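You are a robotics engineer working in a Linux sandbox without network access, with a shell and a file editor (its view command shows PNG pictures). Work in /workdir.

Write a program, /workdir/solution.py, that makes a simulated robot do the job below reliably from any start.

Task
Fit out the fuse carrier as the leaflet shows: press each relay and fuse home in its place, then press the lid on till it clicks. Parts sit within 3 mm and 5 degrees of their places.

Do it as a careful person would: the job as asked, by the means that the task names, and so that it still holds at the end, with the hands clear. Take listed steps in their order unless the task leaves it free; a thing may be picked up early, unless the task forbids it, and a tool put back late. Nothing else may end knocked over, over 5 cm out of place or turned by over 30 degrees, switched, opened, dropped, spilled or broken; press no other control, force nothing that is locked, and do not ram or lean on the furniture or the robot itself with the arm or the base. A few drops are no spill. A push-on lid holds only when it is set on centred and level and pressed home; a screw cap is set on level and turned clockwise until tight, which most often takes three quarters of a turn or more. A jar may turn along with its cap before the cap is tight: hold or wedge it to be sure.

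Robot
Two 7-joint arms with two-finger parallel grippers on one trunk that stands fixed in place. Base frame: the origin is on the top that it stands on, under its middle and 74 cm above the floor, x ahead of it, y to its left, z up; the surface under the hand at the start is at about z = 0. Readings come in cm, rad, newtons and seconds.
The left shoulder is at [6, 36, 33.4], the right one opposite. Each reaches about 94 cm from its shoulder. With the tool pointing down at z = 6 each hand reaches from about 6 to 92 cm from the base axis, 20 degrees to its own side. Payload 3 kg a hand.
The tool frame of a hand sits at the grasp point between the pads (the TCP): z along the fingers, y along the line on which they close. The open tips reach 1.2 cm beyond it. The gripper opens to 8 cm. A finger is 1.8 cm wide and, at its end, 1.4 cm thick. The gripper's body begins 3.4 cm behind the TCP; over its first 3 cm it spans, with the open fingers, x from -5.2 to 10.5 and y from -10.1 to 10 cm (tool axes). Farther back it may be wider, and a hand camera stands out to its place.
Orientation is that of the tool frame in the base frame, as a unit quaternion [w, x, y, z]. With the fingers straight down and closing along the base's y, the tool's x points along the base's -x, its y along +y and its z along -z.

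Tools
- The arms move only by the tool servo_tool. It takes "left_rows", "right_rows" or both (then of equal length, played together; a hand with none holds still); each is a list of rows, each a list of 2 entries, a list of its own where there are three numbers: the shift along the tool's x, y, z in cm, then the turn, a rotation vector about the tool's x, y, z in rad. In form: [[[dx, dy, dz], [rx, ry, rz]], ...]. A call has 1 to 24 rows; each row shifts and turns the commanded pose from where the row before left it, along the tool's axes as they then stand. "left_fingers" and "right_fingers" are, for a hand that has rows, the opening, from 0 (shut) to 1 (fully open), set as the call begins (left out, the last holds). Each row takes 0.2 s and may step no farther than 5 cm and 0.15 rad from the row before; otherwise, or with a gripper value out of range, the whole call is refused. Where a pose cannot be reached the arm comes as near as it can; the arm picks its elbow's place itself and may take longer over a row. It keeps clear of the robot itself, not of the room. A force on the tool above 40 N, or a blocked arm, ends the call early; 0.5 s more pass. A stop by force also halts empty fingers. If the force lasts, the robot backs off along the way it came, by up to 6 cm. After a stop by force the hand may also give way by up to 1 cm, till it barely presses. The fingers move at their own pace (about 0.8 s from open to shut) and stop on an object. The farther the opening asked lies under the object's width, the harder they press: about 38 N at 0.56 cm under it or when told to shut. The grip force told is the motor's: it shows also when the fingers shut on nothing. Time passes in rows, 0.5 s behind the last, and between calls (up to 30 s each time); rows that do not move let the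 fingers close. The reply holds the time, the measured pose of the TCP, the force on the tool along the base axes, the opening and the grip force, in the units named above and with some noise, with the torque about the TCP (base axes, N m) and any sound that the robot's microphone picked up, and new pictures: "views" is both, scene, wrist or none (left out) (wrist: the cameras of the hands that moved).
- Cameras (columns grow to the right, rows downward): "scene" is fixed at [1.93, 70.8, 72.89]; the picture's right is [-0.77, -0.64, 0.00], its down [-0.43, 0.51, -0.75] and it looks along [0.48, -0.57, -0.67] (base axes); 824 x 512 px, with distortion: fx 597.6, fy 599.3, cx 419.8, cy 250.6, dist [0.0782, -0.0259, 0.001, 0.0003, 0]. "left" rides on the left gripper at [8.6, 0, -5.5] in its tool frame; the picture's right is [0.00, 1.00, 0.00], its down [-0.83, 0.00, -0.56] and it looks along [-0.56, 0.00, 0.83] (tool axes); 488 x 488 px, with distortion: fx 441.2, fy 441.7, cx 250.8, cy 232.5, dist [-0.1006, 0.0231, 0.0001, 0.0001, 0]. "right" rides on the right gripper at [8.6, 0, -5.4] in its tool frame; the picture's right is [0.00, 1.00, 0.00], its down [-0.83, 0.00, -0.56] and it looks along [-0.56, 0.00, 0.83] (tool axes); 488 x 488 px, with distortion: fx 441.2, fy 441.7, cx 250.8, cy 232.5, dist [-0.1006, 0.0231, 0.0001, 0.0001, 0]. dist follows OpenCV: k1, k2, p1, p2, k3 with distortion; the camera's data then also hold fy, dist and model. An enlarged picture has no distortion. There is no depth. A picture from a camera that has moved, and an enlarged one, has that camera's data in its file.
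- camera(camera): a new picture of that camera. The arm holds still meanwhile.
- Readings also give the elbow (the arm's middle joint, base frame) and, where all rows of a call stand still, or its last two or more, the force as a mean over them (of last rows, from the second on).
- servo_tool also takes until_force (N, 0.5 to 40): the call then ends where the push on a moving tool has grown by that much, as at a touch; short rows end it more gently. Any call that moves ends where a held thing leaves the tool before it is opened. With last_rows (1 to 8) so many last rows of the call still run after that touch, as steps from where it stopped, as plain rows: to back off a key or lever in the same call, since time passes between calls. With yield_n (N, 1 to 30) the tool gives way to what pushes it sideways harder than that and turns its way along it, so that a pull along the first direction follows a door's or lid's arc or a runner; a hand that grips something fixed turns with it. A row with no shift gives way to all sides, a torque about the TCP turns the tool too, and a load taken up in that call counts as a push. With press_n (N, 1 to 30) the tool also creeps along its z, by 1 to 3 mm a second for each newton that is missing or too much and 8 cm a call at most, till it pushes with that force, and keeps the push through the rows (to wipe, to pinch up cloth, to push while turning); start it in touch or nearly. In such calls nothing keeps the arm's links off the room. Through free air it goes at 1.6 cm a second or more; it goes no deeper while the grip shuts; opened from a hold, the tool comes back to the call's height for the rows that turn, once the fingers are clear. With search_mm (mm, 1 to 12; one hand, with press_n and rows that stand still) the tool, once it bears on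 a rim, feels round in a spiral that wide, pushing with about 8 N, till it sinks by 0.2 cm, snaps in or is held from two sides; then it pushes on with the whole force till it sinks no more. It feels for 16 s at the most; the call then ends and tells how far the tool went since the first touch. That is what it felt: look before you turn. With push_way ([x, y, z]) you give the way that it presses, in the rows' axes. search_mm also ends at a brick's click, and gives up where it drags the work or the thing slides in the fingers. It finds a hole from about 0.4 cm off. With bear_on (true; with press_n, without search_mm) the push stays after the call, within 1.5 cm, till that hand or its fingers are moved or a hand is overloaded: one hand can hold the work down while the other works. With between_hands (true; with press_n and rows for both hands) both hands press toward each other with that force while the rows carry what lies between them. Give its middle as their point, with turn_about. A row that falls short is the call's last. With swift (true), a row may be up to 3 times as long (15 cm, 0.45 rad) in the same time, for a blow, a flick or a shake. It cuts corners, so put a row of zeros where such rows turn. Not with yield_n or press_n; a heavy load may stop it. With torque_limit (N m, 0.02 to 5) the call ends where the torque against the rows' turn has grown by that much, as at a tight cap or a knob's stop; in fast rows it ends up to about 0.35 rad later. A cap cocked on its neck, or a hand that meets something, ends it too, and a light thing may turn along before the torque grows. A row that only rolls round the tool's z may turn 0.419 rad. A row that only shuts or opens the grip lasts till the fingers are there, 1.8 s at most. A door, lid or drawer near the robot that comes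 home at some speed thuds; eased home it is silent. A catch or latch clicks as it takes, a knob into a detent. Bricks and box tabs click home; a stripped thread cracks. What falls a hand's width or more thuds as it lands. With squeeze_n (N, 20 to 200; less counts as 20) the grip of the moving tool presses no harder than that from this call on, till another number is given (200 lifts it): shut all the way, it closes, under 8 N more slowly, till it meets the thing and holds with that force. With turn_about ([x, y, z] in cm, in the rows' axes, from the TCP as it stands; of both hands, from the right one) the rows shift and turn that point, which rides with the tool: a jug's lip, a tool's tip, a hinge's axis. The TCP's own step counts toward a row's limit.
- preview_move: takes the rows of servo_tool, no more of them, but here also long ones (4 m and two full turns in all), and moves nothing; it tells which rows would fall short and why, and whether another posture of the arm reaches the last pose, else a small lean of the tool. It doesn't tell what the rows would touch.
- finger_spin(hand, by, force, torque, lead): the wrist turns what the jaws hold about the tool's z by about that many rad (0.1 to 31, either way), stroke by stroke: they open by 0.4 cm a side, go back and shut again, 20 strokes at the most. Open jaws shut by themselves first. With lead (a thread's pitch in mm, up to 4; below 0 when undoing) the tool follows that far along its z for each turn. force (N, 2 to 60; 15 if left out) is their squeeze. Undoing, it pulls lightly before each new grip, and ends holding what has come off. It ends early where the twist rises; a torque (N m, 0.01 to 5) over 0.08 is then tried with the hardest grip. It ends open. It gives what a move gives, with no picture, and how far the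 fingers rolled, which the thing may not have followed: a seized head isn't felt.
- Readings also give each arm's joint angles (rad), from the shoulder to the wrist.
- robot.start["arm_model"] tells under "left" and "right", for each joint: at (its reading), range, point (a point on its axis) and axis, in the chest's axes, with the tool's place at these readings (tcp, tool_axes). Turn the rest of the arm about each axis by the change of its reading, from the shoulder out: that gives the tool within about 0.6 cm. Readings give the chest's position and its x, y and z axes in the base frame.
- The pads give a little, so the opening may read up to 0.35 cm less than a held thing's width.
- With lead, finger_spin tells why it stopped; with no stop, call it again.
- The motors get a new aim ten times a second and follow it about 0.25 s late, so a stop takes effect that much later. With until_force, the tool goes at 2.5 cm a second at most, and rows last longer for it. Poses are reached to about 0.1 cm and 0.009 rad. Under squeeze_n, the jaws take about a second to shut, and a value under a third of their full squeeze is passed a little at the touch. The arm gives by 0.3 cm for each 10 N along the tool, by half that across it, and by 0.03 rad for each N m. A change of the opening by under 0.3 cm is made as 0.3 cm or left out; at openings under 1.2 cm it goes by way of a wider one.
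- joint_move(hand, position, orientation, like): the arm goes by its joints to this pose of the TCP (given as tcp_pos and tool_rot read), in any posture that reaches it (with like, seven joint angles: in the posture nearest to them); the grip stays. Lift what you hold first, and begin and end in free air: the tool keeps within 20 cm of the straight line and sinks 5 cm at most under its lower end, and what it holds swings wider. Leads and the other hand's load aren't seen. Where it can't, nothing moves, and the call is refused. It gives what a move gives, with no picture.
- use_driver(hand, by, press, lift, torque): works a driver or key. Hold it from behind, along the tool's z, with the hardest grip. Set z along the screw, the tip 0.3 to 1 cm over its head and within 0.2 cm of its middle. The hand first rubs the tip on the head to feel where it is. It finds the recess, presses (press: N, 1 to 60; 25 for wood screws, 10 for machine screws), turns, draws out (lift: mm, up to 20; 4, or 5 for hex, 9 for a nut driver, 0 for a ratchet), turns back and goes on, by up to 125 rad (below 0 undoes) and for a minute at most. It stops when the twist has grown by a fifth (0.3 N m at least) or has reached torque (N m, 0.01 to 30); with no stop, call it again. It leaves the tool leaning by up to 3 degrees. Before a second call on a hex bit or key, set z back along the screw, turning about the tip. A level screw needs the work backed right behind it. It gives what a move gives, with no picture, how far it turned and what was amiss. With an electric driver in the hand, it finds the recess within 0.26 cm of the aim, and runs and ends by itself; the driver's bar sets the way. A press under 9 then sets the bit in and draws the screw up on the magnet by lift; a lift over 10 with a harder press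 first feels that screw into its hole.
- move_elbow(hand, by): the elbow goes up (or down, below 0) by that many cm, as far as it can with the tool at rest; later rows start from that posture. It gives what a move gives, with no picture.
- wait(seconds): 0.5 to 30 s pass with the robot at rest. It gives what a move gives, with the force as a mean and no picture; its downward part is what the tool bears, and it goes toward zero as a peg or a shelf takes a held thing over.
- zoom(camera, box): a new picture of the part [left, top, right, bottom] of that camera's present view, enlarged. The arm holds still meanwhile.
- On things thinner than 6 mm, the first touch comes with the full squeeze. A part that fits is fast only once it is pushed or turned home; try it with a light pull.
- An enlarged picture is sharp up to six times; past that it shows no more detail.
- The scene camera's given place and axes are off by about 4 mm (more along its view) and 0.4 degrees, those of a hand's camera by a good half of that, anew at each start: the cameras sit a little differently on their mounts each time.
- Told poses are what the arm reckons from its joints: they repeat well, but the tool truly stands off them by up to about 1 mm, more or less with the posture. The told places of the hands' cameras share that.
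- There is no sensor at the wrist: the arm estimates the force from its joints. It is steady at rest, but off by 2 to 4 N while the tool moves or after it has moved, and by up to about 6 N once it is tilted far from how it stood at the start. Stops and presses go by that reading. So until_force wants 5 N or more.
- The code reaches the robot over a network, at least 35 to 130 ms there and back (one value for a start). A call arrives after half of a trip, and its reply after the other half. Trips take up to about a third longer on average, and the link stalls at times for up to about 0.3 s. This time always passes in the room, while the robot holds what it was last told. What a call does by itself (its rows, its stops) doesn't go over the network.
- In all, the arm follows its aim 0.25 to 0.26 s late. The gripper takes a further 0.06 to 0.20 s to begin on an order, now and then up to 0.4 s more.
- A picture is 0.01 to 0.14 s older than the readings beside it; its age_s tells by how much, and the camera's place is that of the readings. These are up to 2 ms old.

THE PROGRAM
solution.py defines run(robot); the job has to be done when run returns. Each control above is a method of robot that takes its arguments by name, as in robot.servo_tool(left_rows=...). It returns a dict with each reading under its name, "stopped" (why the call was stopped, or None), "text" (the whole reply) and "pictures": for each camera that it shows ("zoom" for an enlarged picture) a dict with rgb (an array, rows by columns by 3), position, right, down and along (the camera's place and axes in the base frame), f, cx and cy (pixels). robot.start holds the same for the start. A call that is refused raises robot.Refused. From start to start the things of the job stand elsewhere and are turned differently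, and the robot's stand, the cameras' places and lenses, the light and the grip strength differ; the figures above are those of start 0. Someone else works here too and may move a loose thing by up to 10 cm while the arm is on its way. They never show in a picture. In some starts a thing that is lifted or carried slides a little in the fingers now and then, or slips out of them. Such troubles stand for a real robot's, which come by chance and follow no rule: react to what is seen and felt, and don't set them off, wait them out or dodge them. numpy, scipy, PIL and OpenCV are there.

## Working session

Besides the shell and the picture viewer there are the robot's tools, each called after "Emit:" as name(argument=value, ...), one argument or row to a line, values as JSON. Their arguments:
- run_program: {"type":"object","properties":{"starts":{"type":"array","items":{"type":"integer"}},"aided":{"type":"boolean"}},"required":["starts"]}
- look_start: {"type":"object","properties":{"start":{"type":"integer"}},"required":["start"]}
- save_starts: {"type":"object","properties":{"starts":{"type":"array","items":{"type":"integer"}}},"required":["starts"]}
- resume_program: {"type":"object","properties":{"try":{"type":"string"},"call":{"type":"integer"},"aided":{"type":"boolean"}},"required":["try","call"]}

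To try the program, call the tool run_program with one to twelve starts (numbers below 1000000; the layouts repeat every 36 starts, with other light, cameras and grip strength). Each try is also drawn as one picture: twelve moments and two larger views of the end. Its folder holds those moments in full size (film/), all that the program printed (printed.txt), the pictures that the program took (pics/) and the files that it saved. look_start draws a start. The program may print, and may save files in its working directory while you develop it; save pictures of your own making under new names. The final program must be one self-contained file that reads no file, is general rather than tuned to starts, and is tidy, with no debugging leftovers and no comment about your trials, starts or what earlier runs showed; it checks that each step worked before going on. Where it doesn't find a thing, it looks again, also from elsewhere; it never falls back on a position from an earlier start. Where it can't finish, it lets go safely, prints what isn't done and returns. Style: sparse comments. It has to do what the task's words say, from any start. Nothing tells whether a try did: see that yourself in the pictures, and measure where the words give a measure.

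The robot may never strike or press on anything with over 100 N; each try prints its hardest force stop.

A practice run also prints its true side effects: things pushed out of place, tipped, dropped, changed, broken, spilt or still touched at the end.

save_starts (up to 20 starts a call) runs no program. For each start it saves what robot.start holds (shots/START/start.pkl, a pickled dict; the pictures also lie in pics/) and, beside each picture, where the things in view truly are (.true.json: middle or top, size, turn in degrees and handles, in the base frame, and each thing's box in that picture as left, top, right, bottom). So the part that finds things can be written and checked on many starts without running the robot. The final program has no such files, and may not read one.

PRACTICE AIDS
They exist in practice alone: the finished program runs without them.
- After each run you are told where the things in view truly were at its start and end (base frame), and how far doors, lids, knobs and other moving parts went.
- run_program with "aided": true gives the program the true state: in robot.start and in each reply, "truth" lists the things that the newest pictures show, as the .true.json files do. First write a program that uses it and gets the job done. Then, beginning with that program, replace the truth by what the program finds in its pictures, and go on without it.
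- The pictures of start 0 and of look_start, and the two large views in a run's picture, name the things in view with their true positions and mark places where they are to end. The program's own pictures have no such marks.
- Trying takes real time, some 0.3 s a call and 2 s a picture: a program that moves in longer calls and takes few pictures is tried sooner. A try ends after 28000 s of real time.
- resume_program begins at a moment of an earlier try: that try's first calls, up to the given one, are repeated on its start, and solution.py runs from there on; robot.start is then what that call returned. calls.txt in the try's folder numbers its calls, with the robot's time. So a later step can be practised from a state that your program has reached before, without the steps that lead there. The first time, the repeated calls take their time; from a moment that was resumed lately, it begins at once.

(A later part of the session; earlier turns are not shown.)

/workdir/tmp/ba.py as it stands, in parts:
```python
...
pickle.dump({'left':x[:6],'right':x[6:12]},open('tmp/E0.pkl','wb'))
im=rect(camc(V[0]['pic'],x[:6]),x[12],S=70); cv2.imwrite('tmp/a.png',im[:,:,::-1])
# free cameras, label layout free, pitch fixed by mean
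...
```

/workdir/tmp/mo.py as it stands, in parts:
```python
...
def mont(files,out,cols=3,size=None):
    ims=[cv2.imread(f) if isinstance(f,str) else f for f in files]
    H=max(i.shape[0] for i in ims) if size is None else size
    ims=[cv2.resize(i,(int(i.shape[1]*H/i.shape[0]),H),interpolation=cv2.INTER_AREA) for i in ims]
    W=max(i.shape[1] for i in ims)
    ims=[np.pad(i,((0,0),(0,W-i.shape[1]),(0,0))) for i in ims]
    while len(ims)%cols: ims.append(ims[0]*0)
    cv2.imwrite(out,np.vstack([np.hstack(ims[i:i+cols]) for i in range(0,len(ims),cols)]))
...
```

Emit:
run_program(
  starts=[14,15,16,17,18,19,20,21,22,23,24],
  aided=true,
)

```text
start 14: the program ran to its end; ended at 19 s after 25 calls; force stops 0; side effects: none; picture: runs/011_start14/film.png
truly, at the start (base frame, cm): green fan relay middle [7.3, 11.3, 1.4], turned 57.0 degrees; yellow fuel relay middle [11.7, 2.5, 1.4], turned 143.0 degrees; grey horn relay middle [33.4, 42.8, 1.4], turned -60.0 degrees; red maxi fuse middle [31.2, -17.4, 0.4], turned 149.0 degrees; blue maxi fuse middle [41.0, 0.9, 0.4], turned -60.0 degrees; fuse carrier lid middle [46.9, -20.1, 3.1], turned 179.0 degrees; leaflet middle [55.7, 13.6, 13.3], turned -96.0 degrees
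truly, at the end (base frame, cm): green fan relay middle [7.3, 11.3, 1.4], turned 57.0 degrees; yellow fuel relay middle [11.7, 2.5, 1.4], turned 143.0 degrees; grey horn relay middle [33.4, 42.8, 1.4], turned -60.0 degrees; red maxi fuse middle [31.2, -17.4, 0.4], turned 149.0 degrees; blue maxi fuse middle [41.0, 0.9, 0.4], turned -60.0 degrees; orange maxi fuse middle [24.7, -33.9, 0.4], turned -155.0 degrees; fuse carrier lid middle [46.9, -20.1, 3.1], turned 179.0 degrees

start 15: the program ran to its end; ended at 22 s after 31 calls; force stops 0; side effects: none; picture: runs/011_start15/film.png
truly, at the start (base frame, cm): green fan relay middle [6.3, 14.2, 1.4], turned 8.0 degrees; yellow fuel relay middle [33.5, 19.2, 1.4], turned 64.0 degrees; grey horn relay middle [20.2, 21.4, 1.4], turned 169.0 degrees; red maxi fuse middle [22.5, 6.0, 0.7], turned -12.0 degrees; blue maxi fuse middle [27.8, -12.4, 0.4], turned 95.0 degrees; orange maxi fuse middle [17.1, 6.2, 0.4], turned -54.0 degrees; fuse carrier lid middle [41.7, -20.5, 3.1], turned 180.0 degrees; leaflet middle [52.6, 14.5, 13.3], turned -81.0 degrees
truly, at the end (base frame, cm): green fan relay middle [6.3, 14.2, 1.4], turned 8.0 degrees; yellow fuel relay middle [33.5, 19.2, 1.4], turned 64.0 degrees; grey horn relay middle [20.2, 21.4, 1.4], turned 169.0 degrees; red maxi fuse middle [22.5, 6.0, 0.7], turned -12.0 degrees; blue maxi fuse middle [27.8, -12.4, 0.4], turned 95.0 degrees; orange maxi fuse middle [17.1, 6.2, 0.4], turned -54.0 degrees; fuse carrier lid middle [41.7, -20.5, 3.1], turned 180.0 degrees

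start 16: the program ran to its end; ended at 17 s after 30 calls; force stops 0; side effects: none; picture: runs/011_start16/film.png
truly, at the start (base frame, cm): green fan relay middle [13.6, 18.0, 1.4], turned 106.0 degrees; yellow fuel relay middle [27.4, -0.8, 1.4], turned -41.0 degrees; grey horn relay middle [27.4, 23.2, 1.9], turned 40.0 degrees; red maxi fuse middle [33.8, -2.0, 0.4], turned 93.0 degrees; blue maxi fuse middle [18.5, -24.5, 0.4], turned 174.0 degrees; orange maxi fuse middle [14.9, 9.7, 0.4], turned 98.0 degrees; fuse carrier lid middle [40.0, -14.8, 3.1], turned 133.0 degrees; leaflet middle [54.9, 27.0, 13.3], turned -77.0 degrees
truly, at the end (base frame, cm): green fan relay middle [13.6, 18.0, 1.4], turned 106.0 degrees; yellow fuel relay middle [27.4, -0.8, 1.4], turned -41.0 degrees; grey horn relay middle [27.4, 23.2, 1.9], turned 40.0 degrees; red maxi fuse middle [33.8, -2.0, 0.4], turned 93.0 degrees; blue maxi fuse middle [18.5, -24.5, 0.4], turned 174.0 degrees; orange maxi fuse middle [14.9, 9.7, 0.4], turned 98.0 degrees; fuse carrier lid middle [40.0, -14.8, 3.1], turned 133.0 degrees

start 17: the program ran to its end; ended at 18 s after 27 calls; force stops 0; side effects: none; picture: runs/011_start17/film.png
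truly, at the start (base frame, cm): green fan relay middle [12.0, 9.5, 1.4], turned -41.0 degrees; yellow fuel relay middle [35.6, 16.7, 1.4], turned -29.0 degrees; grey horn relay middle [14.3, 22.8, 1.4], turned 20.0 degrees; red maxi fuse middle [38.4, -4.2, 0.6], turned -158.0 degrees; blue maxi fuse middle [19.6, 11.6, 0.4], turned -141.0 degrees; fuse carrier lid middle [35.8, -19.4, 3.1], turned -171.0 degrees; leaflet middle [56.6, 16.3, 13.3], turned -103.0 degrees
truly, at the end (base frame, cm): green fan relay middle [12.0, 9.5, 1.4], turned -41.0 degrees; grey horn relay middle [14.3, 22.8, 1.4], turned 20.0 degrees; blue maxi fuse middle [19.6, 11.6, 0.4], turned -141.0 degrees; orange maxi fuse middle [29.8, -34.5, 0.4], turned -180.0 degrees; fuse carrier lid middle [35.8, -19.4, 3.1], turned -171.0 degrees

start 18: the program ran to its end; ended at 19 s after 27 calls; force stops 0; side effects: none; picture: runs/011_start18/film.png
truly, at the start (base frame, cm): green fan relay middle [14.1, -13.5, 1.4], turned 118.0 degrees; yellow fuel relay middle [32.0, 5.0, 1.7], turned 90.0 degrees; grey horn relay middle [11.1, 16.5, 1.4], turned 81.0 degrees; blue maxi fuse middle [19.5, -13.5, 0.4], turned 61.0 degrees; orange maxi fuse middle [17.2, -6.1, 0.4], turned -39.0 degrees; fuse carrier lid middle [43.2, -32.5, 3.1], turned -54.0 degrees; leaflet middle [51.3, 1.6, 13.3], turned -73.0 degrees
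truly, at the end (base frame, cm): green fan relay middle [14.1, -13.5, 1.4], turned 118.0 degrees; yellow fuel relay middle [32.0, 5.0, 1.7], turned 90.0 degrees; grey horn relay middle [11.1, 16.5, 1.4], turned 81.0 degrees; red maxi fuse middle [24.0, -49.4, 0.4], turned 17.0 degrees; blue maxi fuse middle [19.5, -13.5, 0.4], turned 61.0 degrees; orange maxi fuse middle [17.2, -6.1, 0.4], turned -39.0 degrees; fuse carrier lid middle [43.2, -32.5, 3.1], turned -54.0 degrees

start 19: the program ran to its end; ended at 18 s after 26 calls; force stops 0; side effects: none; picture: runs/011_start19/film.png
truly, at the start (base frame, cm): green fan relay middle [35.4, 14.6, 1.7], turned 90.0 degrees; yellow fuel relay middle [43.3, 12.4, 1.4], turned 11.0 degrees; grey horn relay middle [13.8, 22.4, 1.4], turned -161.0 degrees; red maxi fuse middle [7.5, -7.0, 0.4], turned 89.0 degrees; blue maxi fuse middle [16.4, -0.4, 0.4], turned -104.0 degrees; orange maxi fuse middle [37.3, -4.3, 0.8], turned -6.0 degrees; fuse carrier lid middle [36.8, -27.0, 3.1], turned 47.0 degrees; leaflet middle [59.2, 4.8, 13.3], turned -89.0 degrees
truly, at the end (base frame, cm): green fan relay middle [35.4, 14.6, 1.7], turned 90.0 degrees; yellow fuel relay middle [43.3, 12.4, 1.4], turned 11.0 degrees; grey horn relay middle [13.8, 22.4, 1.4], turned -161.0 degrees; red maxi fuse middle [7.5, -7.0, 0.4], turned 89.0 degrees; blue maxi fuse middle [16.4, -0.4, 0.4], turned -104.0 degrees; orange maxi fuse middle [37.3, -4.3, 0.8], turned -6.0 degrees; fuse carrier lid middle [36.8, -27.0, 3.1], turned 47.0 degrees

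start 20: the program ran to its end; ended at 17 s after 25 calls; force stops 0; side effects: none; picture: runs/011_start20/film.png
truly, at the start (base frame, cm): green fan relay middle [12.8, -3.3, 1.4], turned -175.0 degrees; yellow fuel relay middle [5.0, 20.6, 1.4], turned 139.0 degrees; grey horn relay middle [16.6, 7.7, 1.4], turned 130.0 degrees; red maxi fuse middle [27.8, -13.5, 0.7], turned -56.0 degrees; blue maxi fuse middle [35.3, -2.1, 0.4], turned 134.0 degrees; orange maxi fuse middle [11.1, -14.9, 0.4], turned 101.0 degrees; fuse carrier lid middle [33.2, -35.7, 3.1], turned 12.0 degrees; leaflet middle [49.6, 5.6, 13.3], turned -88.0 degrees
truly, at the end (base frame, cm): green fan relay middle [12.8, -3.3, 1.4], turned -175.0 degrees; yellow fuel relay middle [5.0, 20.6, 1.4], turned 139.0 degrees; grey horn relay middle [16.6, 7.7, 1.4], turned 130.0 degrees; red maxi fuse middle [27.8, -13.5, 0.7], turned -56.0 degrees; blue maxi fuse middle [35.3, -2.1, 0.4], turned 134.0 degrees; orange maxi fuse middle [11.1, -14.9, 0.4], turned 101.0 degrees; fuse carrier lid middle [33.2, -35.7, 3.1], turned 12.0 degrees

start 21: the program ran to its end; ended at 19 s after 26 calls; force stops 0; side effects: none; picture: runs/011_start21/film.png
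truly, at the start (base frame, cm): green fan relay middle [36.5, -9.9, 1.4], turned 159.0 degrees; yellow fuel relay middle [32.7, 29.2, 1.4], turned -179.0 degrees; grey horn relay middle [16.8, 7.1, 1.7], turned -180.0 degrees; red maxi fuse middle [26.1, -39.0, 0.4], turned 54.0 degrees; blue maxi fuse middle [10.0, 3.9, 0.4], turned -70.0 degrees; orange maxi fuse middle [32.9, -16.7, 0.4], turned -57.0 degrees; fuse carrier lid middle [44.6, -22.9, 3.1], turned -76.0 degrees; leaflet middle [51.6, 10.9, 13.3], turned -92.0 degrees
truly, at the end (base frame, cm): green fan relay middle [36.5, -9.9, 1.4], turned 159.0 degrees; yellow fuel relay middle [32.7, 29.2, 1.4], turned -179.0 degrees; grey horn relay middle [16.8, 7.1, 1.7], turned -180.0 degrees; red maxi fuse middle [26.1, -39.0, 0.4], turned 54.0 degrees; blue maxi fuse middle [10.0, 3.9, 0.4], turned -70.0 degrees; orange maxi fuse middle [32.9, -16.7, 0.4], turned -57.0 degrees; fuse carrier lid middle [44.6, -22.9, 3.1], turned -76.0 degrees

start 22: the program ran to its end; ended at 18 s after 30 calls; force stops 0; side effects: none; picture: runs/011_start22/film.png
truly, at the start (base frame, cm): green fan relay middle [17.2, 12.3, 1.4], turned -11.0 degrees; yellow fuel relay middle [32.6, 19.6, 1.4], turned -90.0 degrees; grey horn relay middle [20.9, 27.5, 1.4], turned -118.0 degrees; red maxi fuse middle [22.2, -17.3, 0.7], turned -135.0 degrees; blue maxi fuse middle [37.3, -11.8, 0.8], turned 169.0 degrees; orange maxi fuse middle [43.6, -15.1, 0.4], turned -135.0 degrees; fuse carrier lid middle [40.2, -43.4, 3.1], turned -97.0 degrees; leaflet middle [50.8, 12.8, 13.3], turned -92.0 degrees
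truly, at the end (base frame, cm): green fan relay middle [17.2, 12.3, 1.4], turned -11.0 degrees; yellow fuel relay middle [32.6, 19.6, 1.4], turned -90.0 degrees; grey horn relay middle [20.9, 27.5, 1.4], turned -118.0 degrees; red maxi fuse middle [22.2, -17.3, 0.7], turned -135.0 degrees; blue maxi fuse middle [37.3, -11.8, 0.8], turned 169.0 degrees; orange maxi fuse middle [43.6, -15.1, 0.4], turned -135.0 degrees; fuse carrier lid middle [40.2, -43.4, 3.1], turned -97.0 degrees

start 23: the program ran to its end; ended at 18 s after 25 calls; force stops 0; side effects: none; picture: runs/011_start23/film.png
truly, at the start (base frame, cm): green fan relay middle [9.3, 8.0, 1.4], turned -153.0 degrees; yellow fuel relay middle [16.3, 2.1, 1.4], turned -64.0 degrees; grey horn relay middle [20.3, 28.9, 1.4], turned -7.0 degrees; red maxi fuse middle [35.9, -17.1, 1.3], turned -2.0 degrees; blue maxi fuse middle [12.3, -10.4, 0.4], turned 167.0 degrees; orange maxi fuse middle [22.6, -5.9, 0.5], turned -87.0 degrees; fuse carrier lid middle [46.7, -36.5, 3.1], turned 140.0 degrees; leaflet middle [53.8, 4.0, 13.3], turned -83.0 degrees
truly, at the end (base frame, cm): green fan relay middle [9.3, 8.0, 1.4], turned -153.0 degrees; yellow fuel relay middle [16.3, 2.1, 1.4], turned -64.0 degrees; grey horn relay middle [20.3, 28.9, 1.4], turned -7.0 degrees; red maxi fuse middle [35.9, -17.1, 1.3], turned -2.0 degrees; blue maxi fuse middle [12.3, -10.4, 0.4], turned 167.0 degrees; orange maxi fuse middle [22.6, -5.9, 0.5], turned -87.0 degrees; fuse carrier lid middle [46.7, -36.5, 3.1], turned 140.0 degrees

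start 24: the program ran to its end; ended at 16 s after 29 calls; force stops 0; side effects: none; picture: runs/011_start24/film.png
truly, at the start (base frame, cm): green fan relay middle [11.2, 14.3, 1.4], turned -141.0 degrees; yellow fuel relay middle [45.2, 9.5, 1.4], turned -1.0 degrees; grey horn relay middle [36.9, -3.1, 1.4], turned 174.0 degrees; red maxi fuse middle [37.8, -34.8, 0.4], turned 180.0 degrees; blue maxi fuse middle [37.8, -12.8, 0.7], turned 4.0 degrees; orange maxi fuse middle [22.7, -21.9, 0.8], turned -170.0 degrees; fuse carrier lid middle [44.3, -51.4, 3.1], turned 154.0 degrees; leaflet middle [54.6, -16.6, 13.3], turned -97.0 degrees
truly, at the end (base frame, cm): green fan relay middle [11.2, 14.3, 1.4], turned -141.0 degrees; yellow fuel relay middle [45.2, 9.5, 1.4], turned -1.0 degrees; grey horn relay middle [36.9, -3.1, 1.4], turned 174.0 degrees; red maxi fuse middle [37.8, -34.8, 0.4], turned 180.0 degrees; blue maxi fuse middle [37.8, -12.8, 0.7], turned 4.0 degrees; orange maxi fuse middle [22.7, -21.9, 0.8], turned -170.0 degrees; fuse carrier lid middle [44.3, -51.4, 3.1], turned 154.0 degrees; leaflet middle [54.6, -16.6, 13.3], turned -97.0 degrees
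```

Emit:
run_program(
  starts=[25,26,27,28,29,30,31,32,33,34,35],
  aided=true,
)

```text
start 25: the program ran to its end; ended at 19 s after 27 calls; force stops 0; side effects: none; picture: runs/012_start25/film.png
truly, at the start (base frame, cm): green fan relay middle [28.5, 19.9, 1.4], turned -56.0 degrees; yellow fuel relay middle [11.7, -0.9, 1.4], turned 153.0 degrees; grey horn relay middle [15.3, 6.3, 1.4], turned -172.0 degrees; red maxi fuse middle [27.6, -21.4, 0.4], turned 57.0 degrees; blue maxi fuse middle [22.4, -16.8, 0.9], turned -95.0 degrees; orange maxi fuse middle [33.5, -44.9, 0.4], turned -112.0 degrees; fuse carrier lid middle [44.5, -31.4, 3.1], turned 115.0 degrees; leaflet middle [46.7, 3.8, 13.3], turned -83.0 degrees
truly, at the end (base frame, cm): red maxi fuse middle [27.6, -21.4, 0.4], turned 57.0 degrees; blue maxi fuse middle [22.4, -16.8, 0.9], turned -95.0 degrees; orange maxi fuse middle [33.5, -44.9, 0.4], turned -112.0 degrees; fuse carrier lid middle [44.5, -31.4, 3.1], turned 115.0 degrees

start 26: the program ran to its end; ended at 22 s after 26 calls; force stops 0; side effects: none; picture: runs/012_start26/film.png
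truly, at the start (base frame, cm): green fan relay middle [29.3, 50.3, 1.4], turned -154.0 degrees; yellow fuel relay middle [11.4, 7.2, 1.4], turned 109.0 degrees; grey horn relay middle [16.6, 16.7, 1.4], turned -86.0 degrees; blue maxi fuse middle [15.6, -19.5, 0.4], turned 162.0 degrees; fuse carrier lid middle [47.0, -14.7, 3.1], turned 110.0 degrees; leaflet middle [47.3, 27.0, 13.3], turned -87.0 degrees
truly, at the end (base frame, cm): green fan relay middle [29.3, 50.3, 1.4], turned -154.0 degrees; yellow fuel relay middle [11.4, 7.2, 1.4], turned 109.0 degrees; grey horn relay middle [16.6, 16.7, 1.4], turned -86.0 degrees; blue maxi fuse middle [15.6, -19.5, 0.4], turned 162.0 degrees; orange maxi fuse middle [29.4, -15.0, 0.4], turned 35.0 degrees; fuse carrier lid middle [47.0, -14.7, 3.1], turned 110.0 degrees

start 27: the program ran to its end; ended at 19 s after 26 calls; force stops 0; side effects: none; picture: runs/012_start27/film.png
truly, at the start (base frame, cm): green fan relay middle [9.5, 24.9, 1.4], turned -10.0 degrees; yellow fuel relay middle [10.7, -9.3, 1.4], turned -149.0 degrees; grey horn relay middle [19.9, 9.2, 1.9], turned 77.0 degrees; blue maxi fuse middle [1.7, -14.7, 0.4], turned 90.0 degrees; fuse carrier lid middle [42.4, -29.8, 3.1], turned -11.0 degrees; leaflet middle [48.2, 11.0, 13.3], turned -89.0 degrees
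truly, at the end (base frame, cm): green fan relay middle [9.5, 24.9, 1.4], turned -10.0 degrees; yellow fuel relay middle [10.7, -9.3, 1.4], turned -149.0 degrees; grey horn relay middle [19.9, 9.2, 1.9], turned 77.0 degrees; red maxi fuse middle [35.1, -16.2, 0.4], turned 89.0 degrees; blue maxi fuse middle [1.7, -14.7, 0.4], turned 90.0 degrees; orange maxi fuse middle [26.5, -23.8, 0.4], turned 3.0 degrees; fuse carrier lid middle [42.4, -29.8, 3.1], turned -11.0 degrees

start 28: the program ran to its end; ended at 21 s after 29 calls; force stops 0; side effects: none; picture: runs/012_start28/film.png
truly, at the start (base frame, cm): green fan relay middle [37.8, 20.6, 1.4], turned -44.0 degrees; yellow fuel relay middle [17.5, 17.9, 1.4], turned -1.0 degrees; grey horn relay middle [10.3, 20.5, 1.4], turned -91.0 degrees; red maxi fuse middle [27.1, -37.7, 0.4], turned -166.0 degrees; blue maxi fuse middle [17.5, -1.9, 0.4], turned 178.0 degrees; orange maxi fuse middle [8.1, -16.2, 0.4], turned -9.0 degrees; fuse carrier lid middle [39.2, -20.8, 3.1], turned -106.0 degrees; leaflet middle [56.2, 15.3, 13.3], turned -102.0 degrees
truly, at the end (base frame, cm): green fan relay middle [37.8, 20.6, 1.4], turned -44.0 degrees; yellow fuel relay middle [17.5, 17.9, 1.4], turned -1.0 degrees; grey horn relay middle [10.3, 20.5, 1.4], turned -91.0 degrees; red maxi fuse middle [27.1, -37.7, 0.4], turned -166.0 degrees; blue maxi fuse middle [17.5, -1.9, 0.4], turned 178.0 degrees; orange maxi fuse middle [8.1, -16.2, 0.4], turned -9.0 degrees; fuse carrier lid middle [39.2, -20.8, 3.1], turned -106.0 degrees

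start 29: the program ran to its end; ended at 20 s after 26 calls; force stops 0; side effects: none; picture: runs/012_start29/film.png
truly, at the start (base frame, cm): green fan relay middle [34.8, 28.5, 1.4], turned -145.0 degrees; grey horn relay middle [37.2, 19.0, 1.4], turned 165.0 degrees; red maxi fuse middle [11.6, -4.8, 0.4], turned -112.0 degrees; blue maxi fuse middle [11.6, -15.4, 0.4], turned -178.0 degrees; orange maxi fuse middle [22.7, 5.3, 0.8], turned -23.0 degrees; fuse carrier lid middle [41.0, -20.2, 3.1], turned 17.0 degrees; leaflet middle [54.3, 13.4, 13.3], turned -99.0 degrees
truly, at the end (base frame, cm): green fan relay middle [34.8, 28.5, 1.4], turned -145.0 degrees; grey horn relay middle [37.2, 19.0, 1.4], turned 165.0 degrees; red maxi fuse middle [11.6, -4.8, 0.4], turned -112.0 degrees; blue maxi fuse middle [11.6, -15.4, 0.4], turned -178.0 degrees; orange maxi fuse middle [22.7, 5.3, 0.8], turned -23.0 degrees; fuse carrier lid middle [41.0, -20.2, 3.1], turned 17.0 degrees

start 30: the program ran to its end; ended at 17 s after 22 calls; force stops 0; side effects: none; picture: runs/012_start30/film.png
truly, at the start (base frame, cm): green fan relay middle [28.3, 14.1, 1.4], turned 66.0 degrees; yellow fuel relay middle [7.5, 15.8, 1.4], turned -47.0 degrees; grey horn relay middle [10.7, 22.3, 1.4], turned 30.0 degrees; blue maxi fuse middle [11.0, -17.8, 0.4], turned 142.0 degrees; orange maxi fuse middle [11.2, -5.6, 0.4], turned -1.0 degrees; fuse carrier lid middle [41.9, -22.9, 3.1], turned 7.0 degrees; leaflet middle [50.8, 12.4, 13.3], turned -77.0 degrees
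truly, at the end (base frame, cm): yellow fuel relay middle [7.5, 15.8, 1.4], turned -47.0 degrees; grey horn relay middle [10.7, 22.3, 1.4], turned 30.0 degrees; red maxi fuse middle [7.7, -23.9, 0.4], turned -9.0 degrees; blue maxi fuse middle [11.0, -17.8, 0.4], turned 142.0 degrees; orange maxi fuse middle [11.2, -5.6, 0.4], turned -1.0 degrees; fuse carrier lid middle [41.9, -22.9, 3.1], turned 7.0 degrees

start 31: the program ran to its end; ended at 17 s after 27 calls; force stops 0; side effects: none; picture: runs/012_start31/film.png
truly, at the start (base frame, cm): green fan relay middle [18.1, 4.8, 1.4], turned -63.0 degrees; yellow fuel relay middle [10.7, 15.9, 1.4], turned -82.0 degrees; grey horn relay middle [16.5, 11.0, 1.4], turned -110.0 degrees; red maxi fuse middle [37.0, -38.5, 0.4], turned -62.0 degrees; blue maxi fuse middle [22.0, -10.6, 0.6], turned 46.0 degrees; orange maxi fuse middle [42.6, -5.6, 0.4], turned -113.0 degrees; fuse carrier lid middle [48.0, -36.4, 3.1], turned 80.0 degrees; leaflet middle [56.1, -0.3, 13.3], turned -87.0 degrees
truly, at the end (base frame, cm): green fan relay middle [18.1, 4.8, 1.4], turned -63.0 degrees; yellow fuel relay middle [10.7, 15.9, 1.4], turned -82.0 degrees; grey horn relay middle [16.5, 11.0, 1.4], turned -110.0 degrees; red maxi fuse middle [37.0, -38.5, 0.4], turned -62.0 degrees; blue maxi fuse middle [22.0, -10.6, 0.6], turned 46.0 degrees; orange maxi fuse middle [42.6, -5.6, 0.4], turned -113.0 degrees; fuse carrier lid middle [48.0, -36.4, 3.1], turned 80.0 degrees

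start 32: the program ran to its end; ended at 23 s after 31 calls; force stops 0; side effects: none; picture: runs/012_start32/film.png
truly, at the start (base frame, cm): green fan relay middle [22.7, 23.9, 1.8], turned 178.0 degrees; yellow fuel relay middle [31.9, 1.9, 1.8], turned -90.0 degrees; grey horn relay middle [38.1, 12.7, 1.6], turned 0.0 degrees; red maxi fuse middle [17.4, 5.3, 0.4], turned -20.0 degrees; blue maxi fuse middle [30.5, -4.5, 0.4], turned -173.0 degrees; orange maxi fuse middle [15.9, -16.6, 0.4], turned -168.0 degrees; fuse carrier lid middle [35.5, -18.5, 3.1], turned 66.0 degrees; leaflet middle [53.2, 22.9, 13.3], turned -86.0 degrees
truly, at the end (base frame, cm): green fan relay middle [22.7, 23.9, 1.8], turned 178.0 degrees; grey horn relay middle [38.1, 12.7, 1.6], turned 0.0 degrees; orange maxi fuse middle [15.9, -16.6, 0.4], turned -168.0 degrees; fuse carrier lid middle [35.5, -18.5, 3.1], turned 66.0 degrees

start 33: the program ran to its end; ended at 20 s after 25 calls; force stops 0; side effects: none; picture: runs/012_start33/film.png
truly, at the start (base frame, cm): green fan relay middle [30.7, 13.0, 1.4], turned 168.0 degrees; yellow fuel relay middle [3.9, 20.2, 1.4], turned -155.0 degrees; grey horn relay middle [10.2, 6.1, 1.4], turned -9.0 degrees; red maxi fuse middle [7.9, -16.6, 0.4], turned 85.0 degrees; blue maxi fuse middle [32.2, 8.1, 0.4], turned 51.0 degrees; orange maxi fuse middle [14.7, -9.3, 0.4], turned -156.0 degrees; fuse carrier lid middle [38.1, -34.7, 3.1], turned 126.0 degrees; leaflet middle [48.2, 5.4, 13.3], turned -92.0 degrees
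truly, at the end (base frame, cm): green fan relay middle [30.7, 13.0, 1.4], turned 168.0 degrees; yellow fuel relay middle [3.9, 20.2, 1.4], turned -155.0 degrees; grey horn relay middle [10.2, 6.1, 1.4], turned -9.0 degrees; red maxi fuse middle [7.9, -16.6, 0.4], turned 85.0 degrees; blue maxi fuse middle [32.2, 8.1, 0.4], turned 51.0 degrees; orange maxi fuse middle [14.7, -9.3, 0.4], turned -156.0 degrees; fuse carrier lid middle [38.1, -34.7, 3.1], turned 126.0 degrees

start 34: the program ran to its end; ended at 17 s after 26 calls; force stops 0; side effects: none; picture: runs/012_start34/film.png
truly, at the start (base frame, cm): green fan relay middle [17.2, -4.5, 1.7], turned -180.0 degrees; yellow fuel relay middle [8.8, 22.9, 1.4], turned -121.0 degrees; grey horn relay middle [21.3, 16.4, 2.5], turned -134.0 degrees; red maxi fuse middle [11.6, -12.6, 0.4], turned 16.0 degrees; blue maxi fuse middle [32.7, -6.1, 0.7], turned -166.0 degrees; orange maxi fuse middle [11.5, -3.4, 0.4], turned 34.0 degrees; fuse carrier lid middle [31.6, -43.7, 3.1], turned 127.0 degrees; leaflet middle [51.4, -1.8, 13.3], turned -105.0 degrees
truly, at the end (base frame, cm): green fan relay middle [17.2, -4.5, 1.7], turned -180.0 degrees; yellow fuel relay middle [8.8, 22.9, 1.4], turned -121.0 degrees; grey horn relay middle [21.3, 16.4, 2.5], turned -134.0 degrees; red maxi fuse middle [11.6, -12.6, 0.4], turned 16.0 degrees; blue maxi fuse middle [32.7, -6.1, 0.7], turned -166.0 degrees; orange maxi fuse middle [11.5, -3.4, 0.4], turned 34.0 degrees; fuse carrier lid middle [31.6, -43.7, 3.1], turned 127.0 degrees

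start 35: the program ran to its end; ended at 19 s after 25 calls; force stops 0; side effects: none; picture: runs/012_start35/film.png
truly, at the start (base frame, cm): green fan relay middle [37.1, 30.9, 1.4], turned 68.0 degrees; yellow fuel relay middle [14.5, 21.9, 1.4], turned -80.0 degrees; grey horn relay middle [36.4, 40.8, 1.4], turned 75.0 degrees; red maxi fuse middle [39.4, -13.0, 0.4], turned 108.0 degrees; blue maxi fuse middle [12.3, -18.2, 0.4], turned -47.0 degrees; orange maxi fuse middle [42.6, -2.6, 0.4], turned -92.0 degrees; fuse carrier lid middle [37.3, -26.9, 3.1], turned -120.0 degrees; leaflet middle [54.4, 12.3, 13.3], turned -90.0 degrees
truly, at the end (base frame, cm): green fan relay middle [37.1, 30.9, 1.4], turned 68.0 degrees; yellow fuel relay middle [14.5, 21.9, 1.4], turned -80.0 degrees; grey horn relay middle [36.4, 40.8, 1.4], turned 75.0 degrees; red maxi fuse middle [39.4, -13.0, 0.4], turned 108.0 degrees; blue maxi fuse middle [12.3, -18.2, 0.4], turned -47.0 degrees; orange maxi fuse middle [42.6, -2.6, 0.4], turned -92.0 degrees; fuse carrier lid middle [37.3, -26.9, 3.1], turned -120.0 degrees
```

```bash
cd /workdir
cat > dev/data.py <<'E'
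import glob,json,cv2,numpy as np,pickle
def load(s):
    d=[g for g in glob.glob(f'/workdir/runs/0??_start{s}') if g.split('/')[-1][:3] in('009','010','011','012')][0]
    j=json.load(open(d+'/tags.json')); fs=sorted(glob.glob(d+'/pics/*_zoom.png')); assert len(fs)==len(j['tags'])
    for t,f in zip(j['tags'],fs):
        p={k:(np.array(v) if isinstance(v,list) else v) for k,v in json.load(open(f[:-3]+'json')).items()}
        p['rgb']=cv2.imread(f)[:,:,::-1].copy(); t['pic']=p
    T=j['truth']
    for x in json.load(open(f'/workdir/shots/{s}/pics/000_scene.true.json'))['things']: T.setdefault(x['name'],x)
    return j['tags'],T
def start(s): return pickle.load(open(f'/workdir/shots/{s}/start.pkl','rb'))
E
cat > tmp/ov.py <<'E'
import sys; sys.path[:0]=['dev','tmp']
from data import *; from mo import mont
ims=[]
for s in map(int,sys.argv[1:]):
    tags,T=load(s)
    for t in tags:
        if t['tag']=='full':
            im=t['pic']['rgb'][:,:,::-1].copy(); cv2.putText(im,str(s),(5,30),0,1,(0,0,255),2); ims.append(im)
mont(ims,'tmp/a.png',6,300)
print([t['pic'][k] for k in('f','cx','cy')])
E
python3 tmp/ov.py 26 4 7 22 34
```

```text
[414.4, 251.1, 231.9]
```

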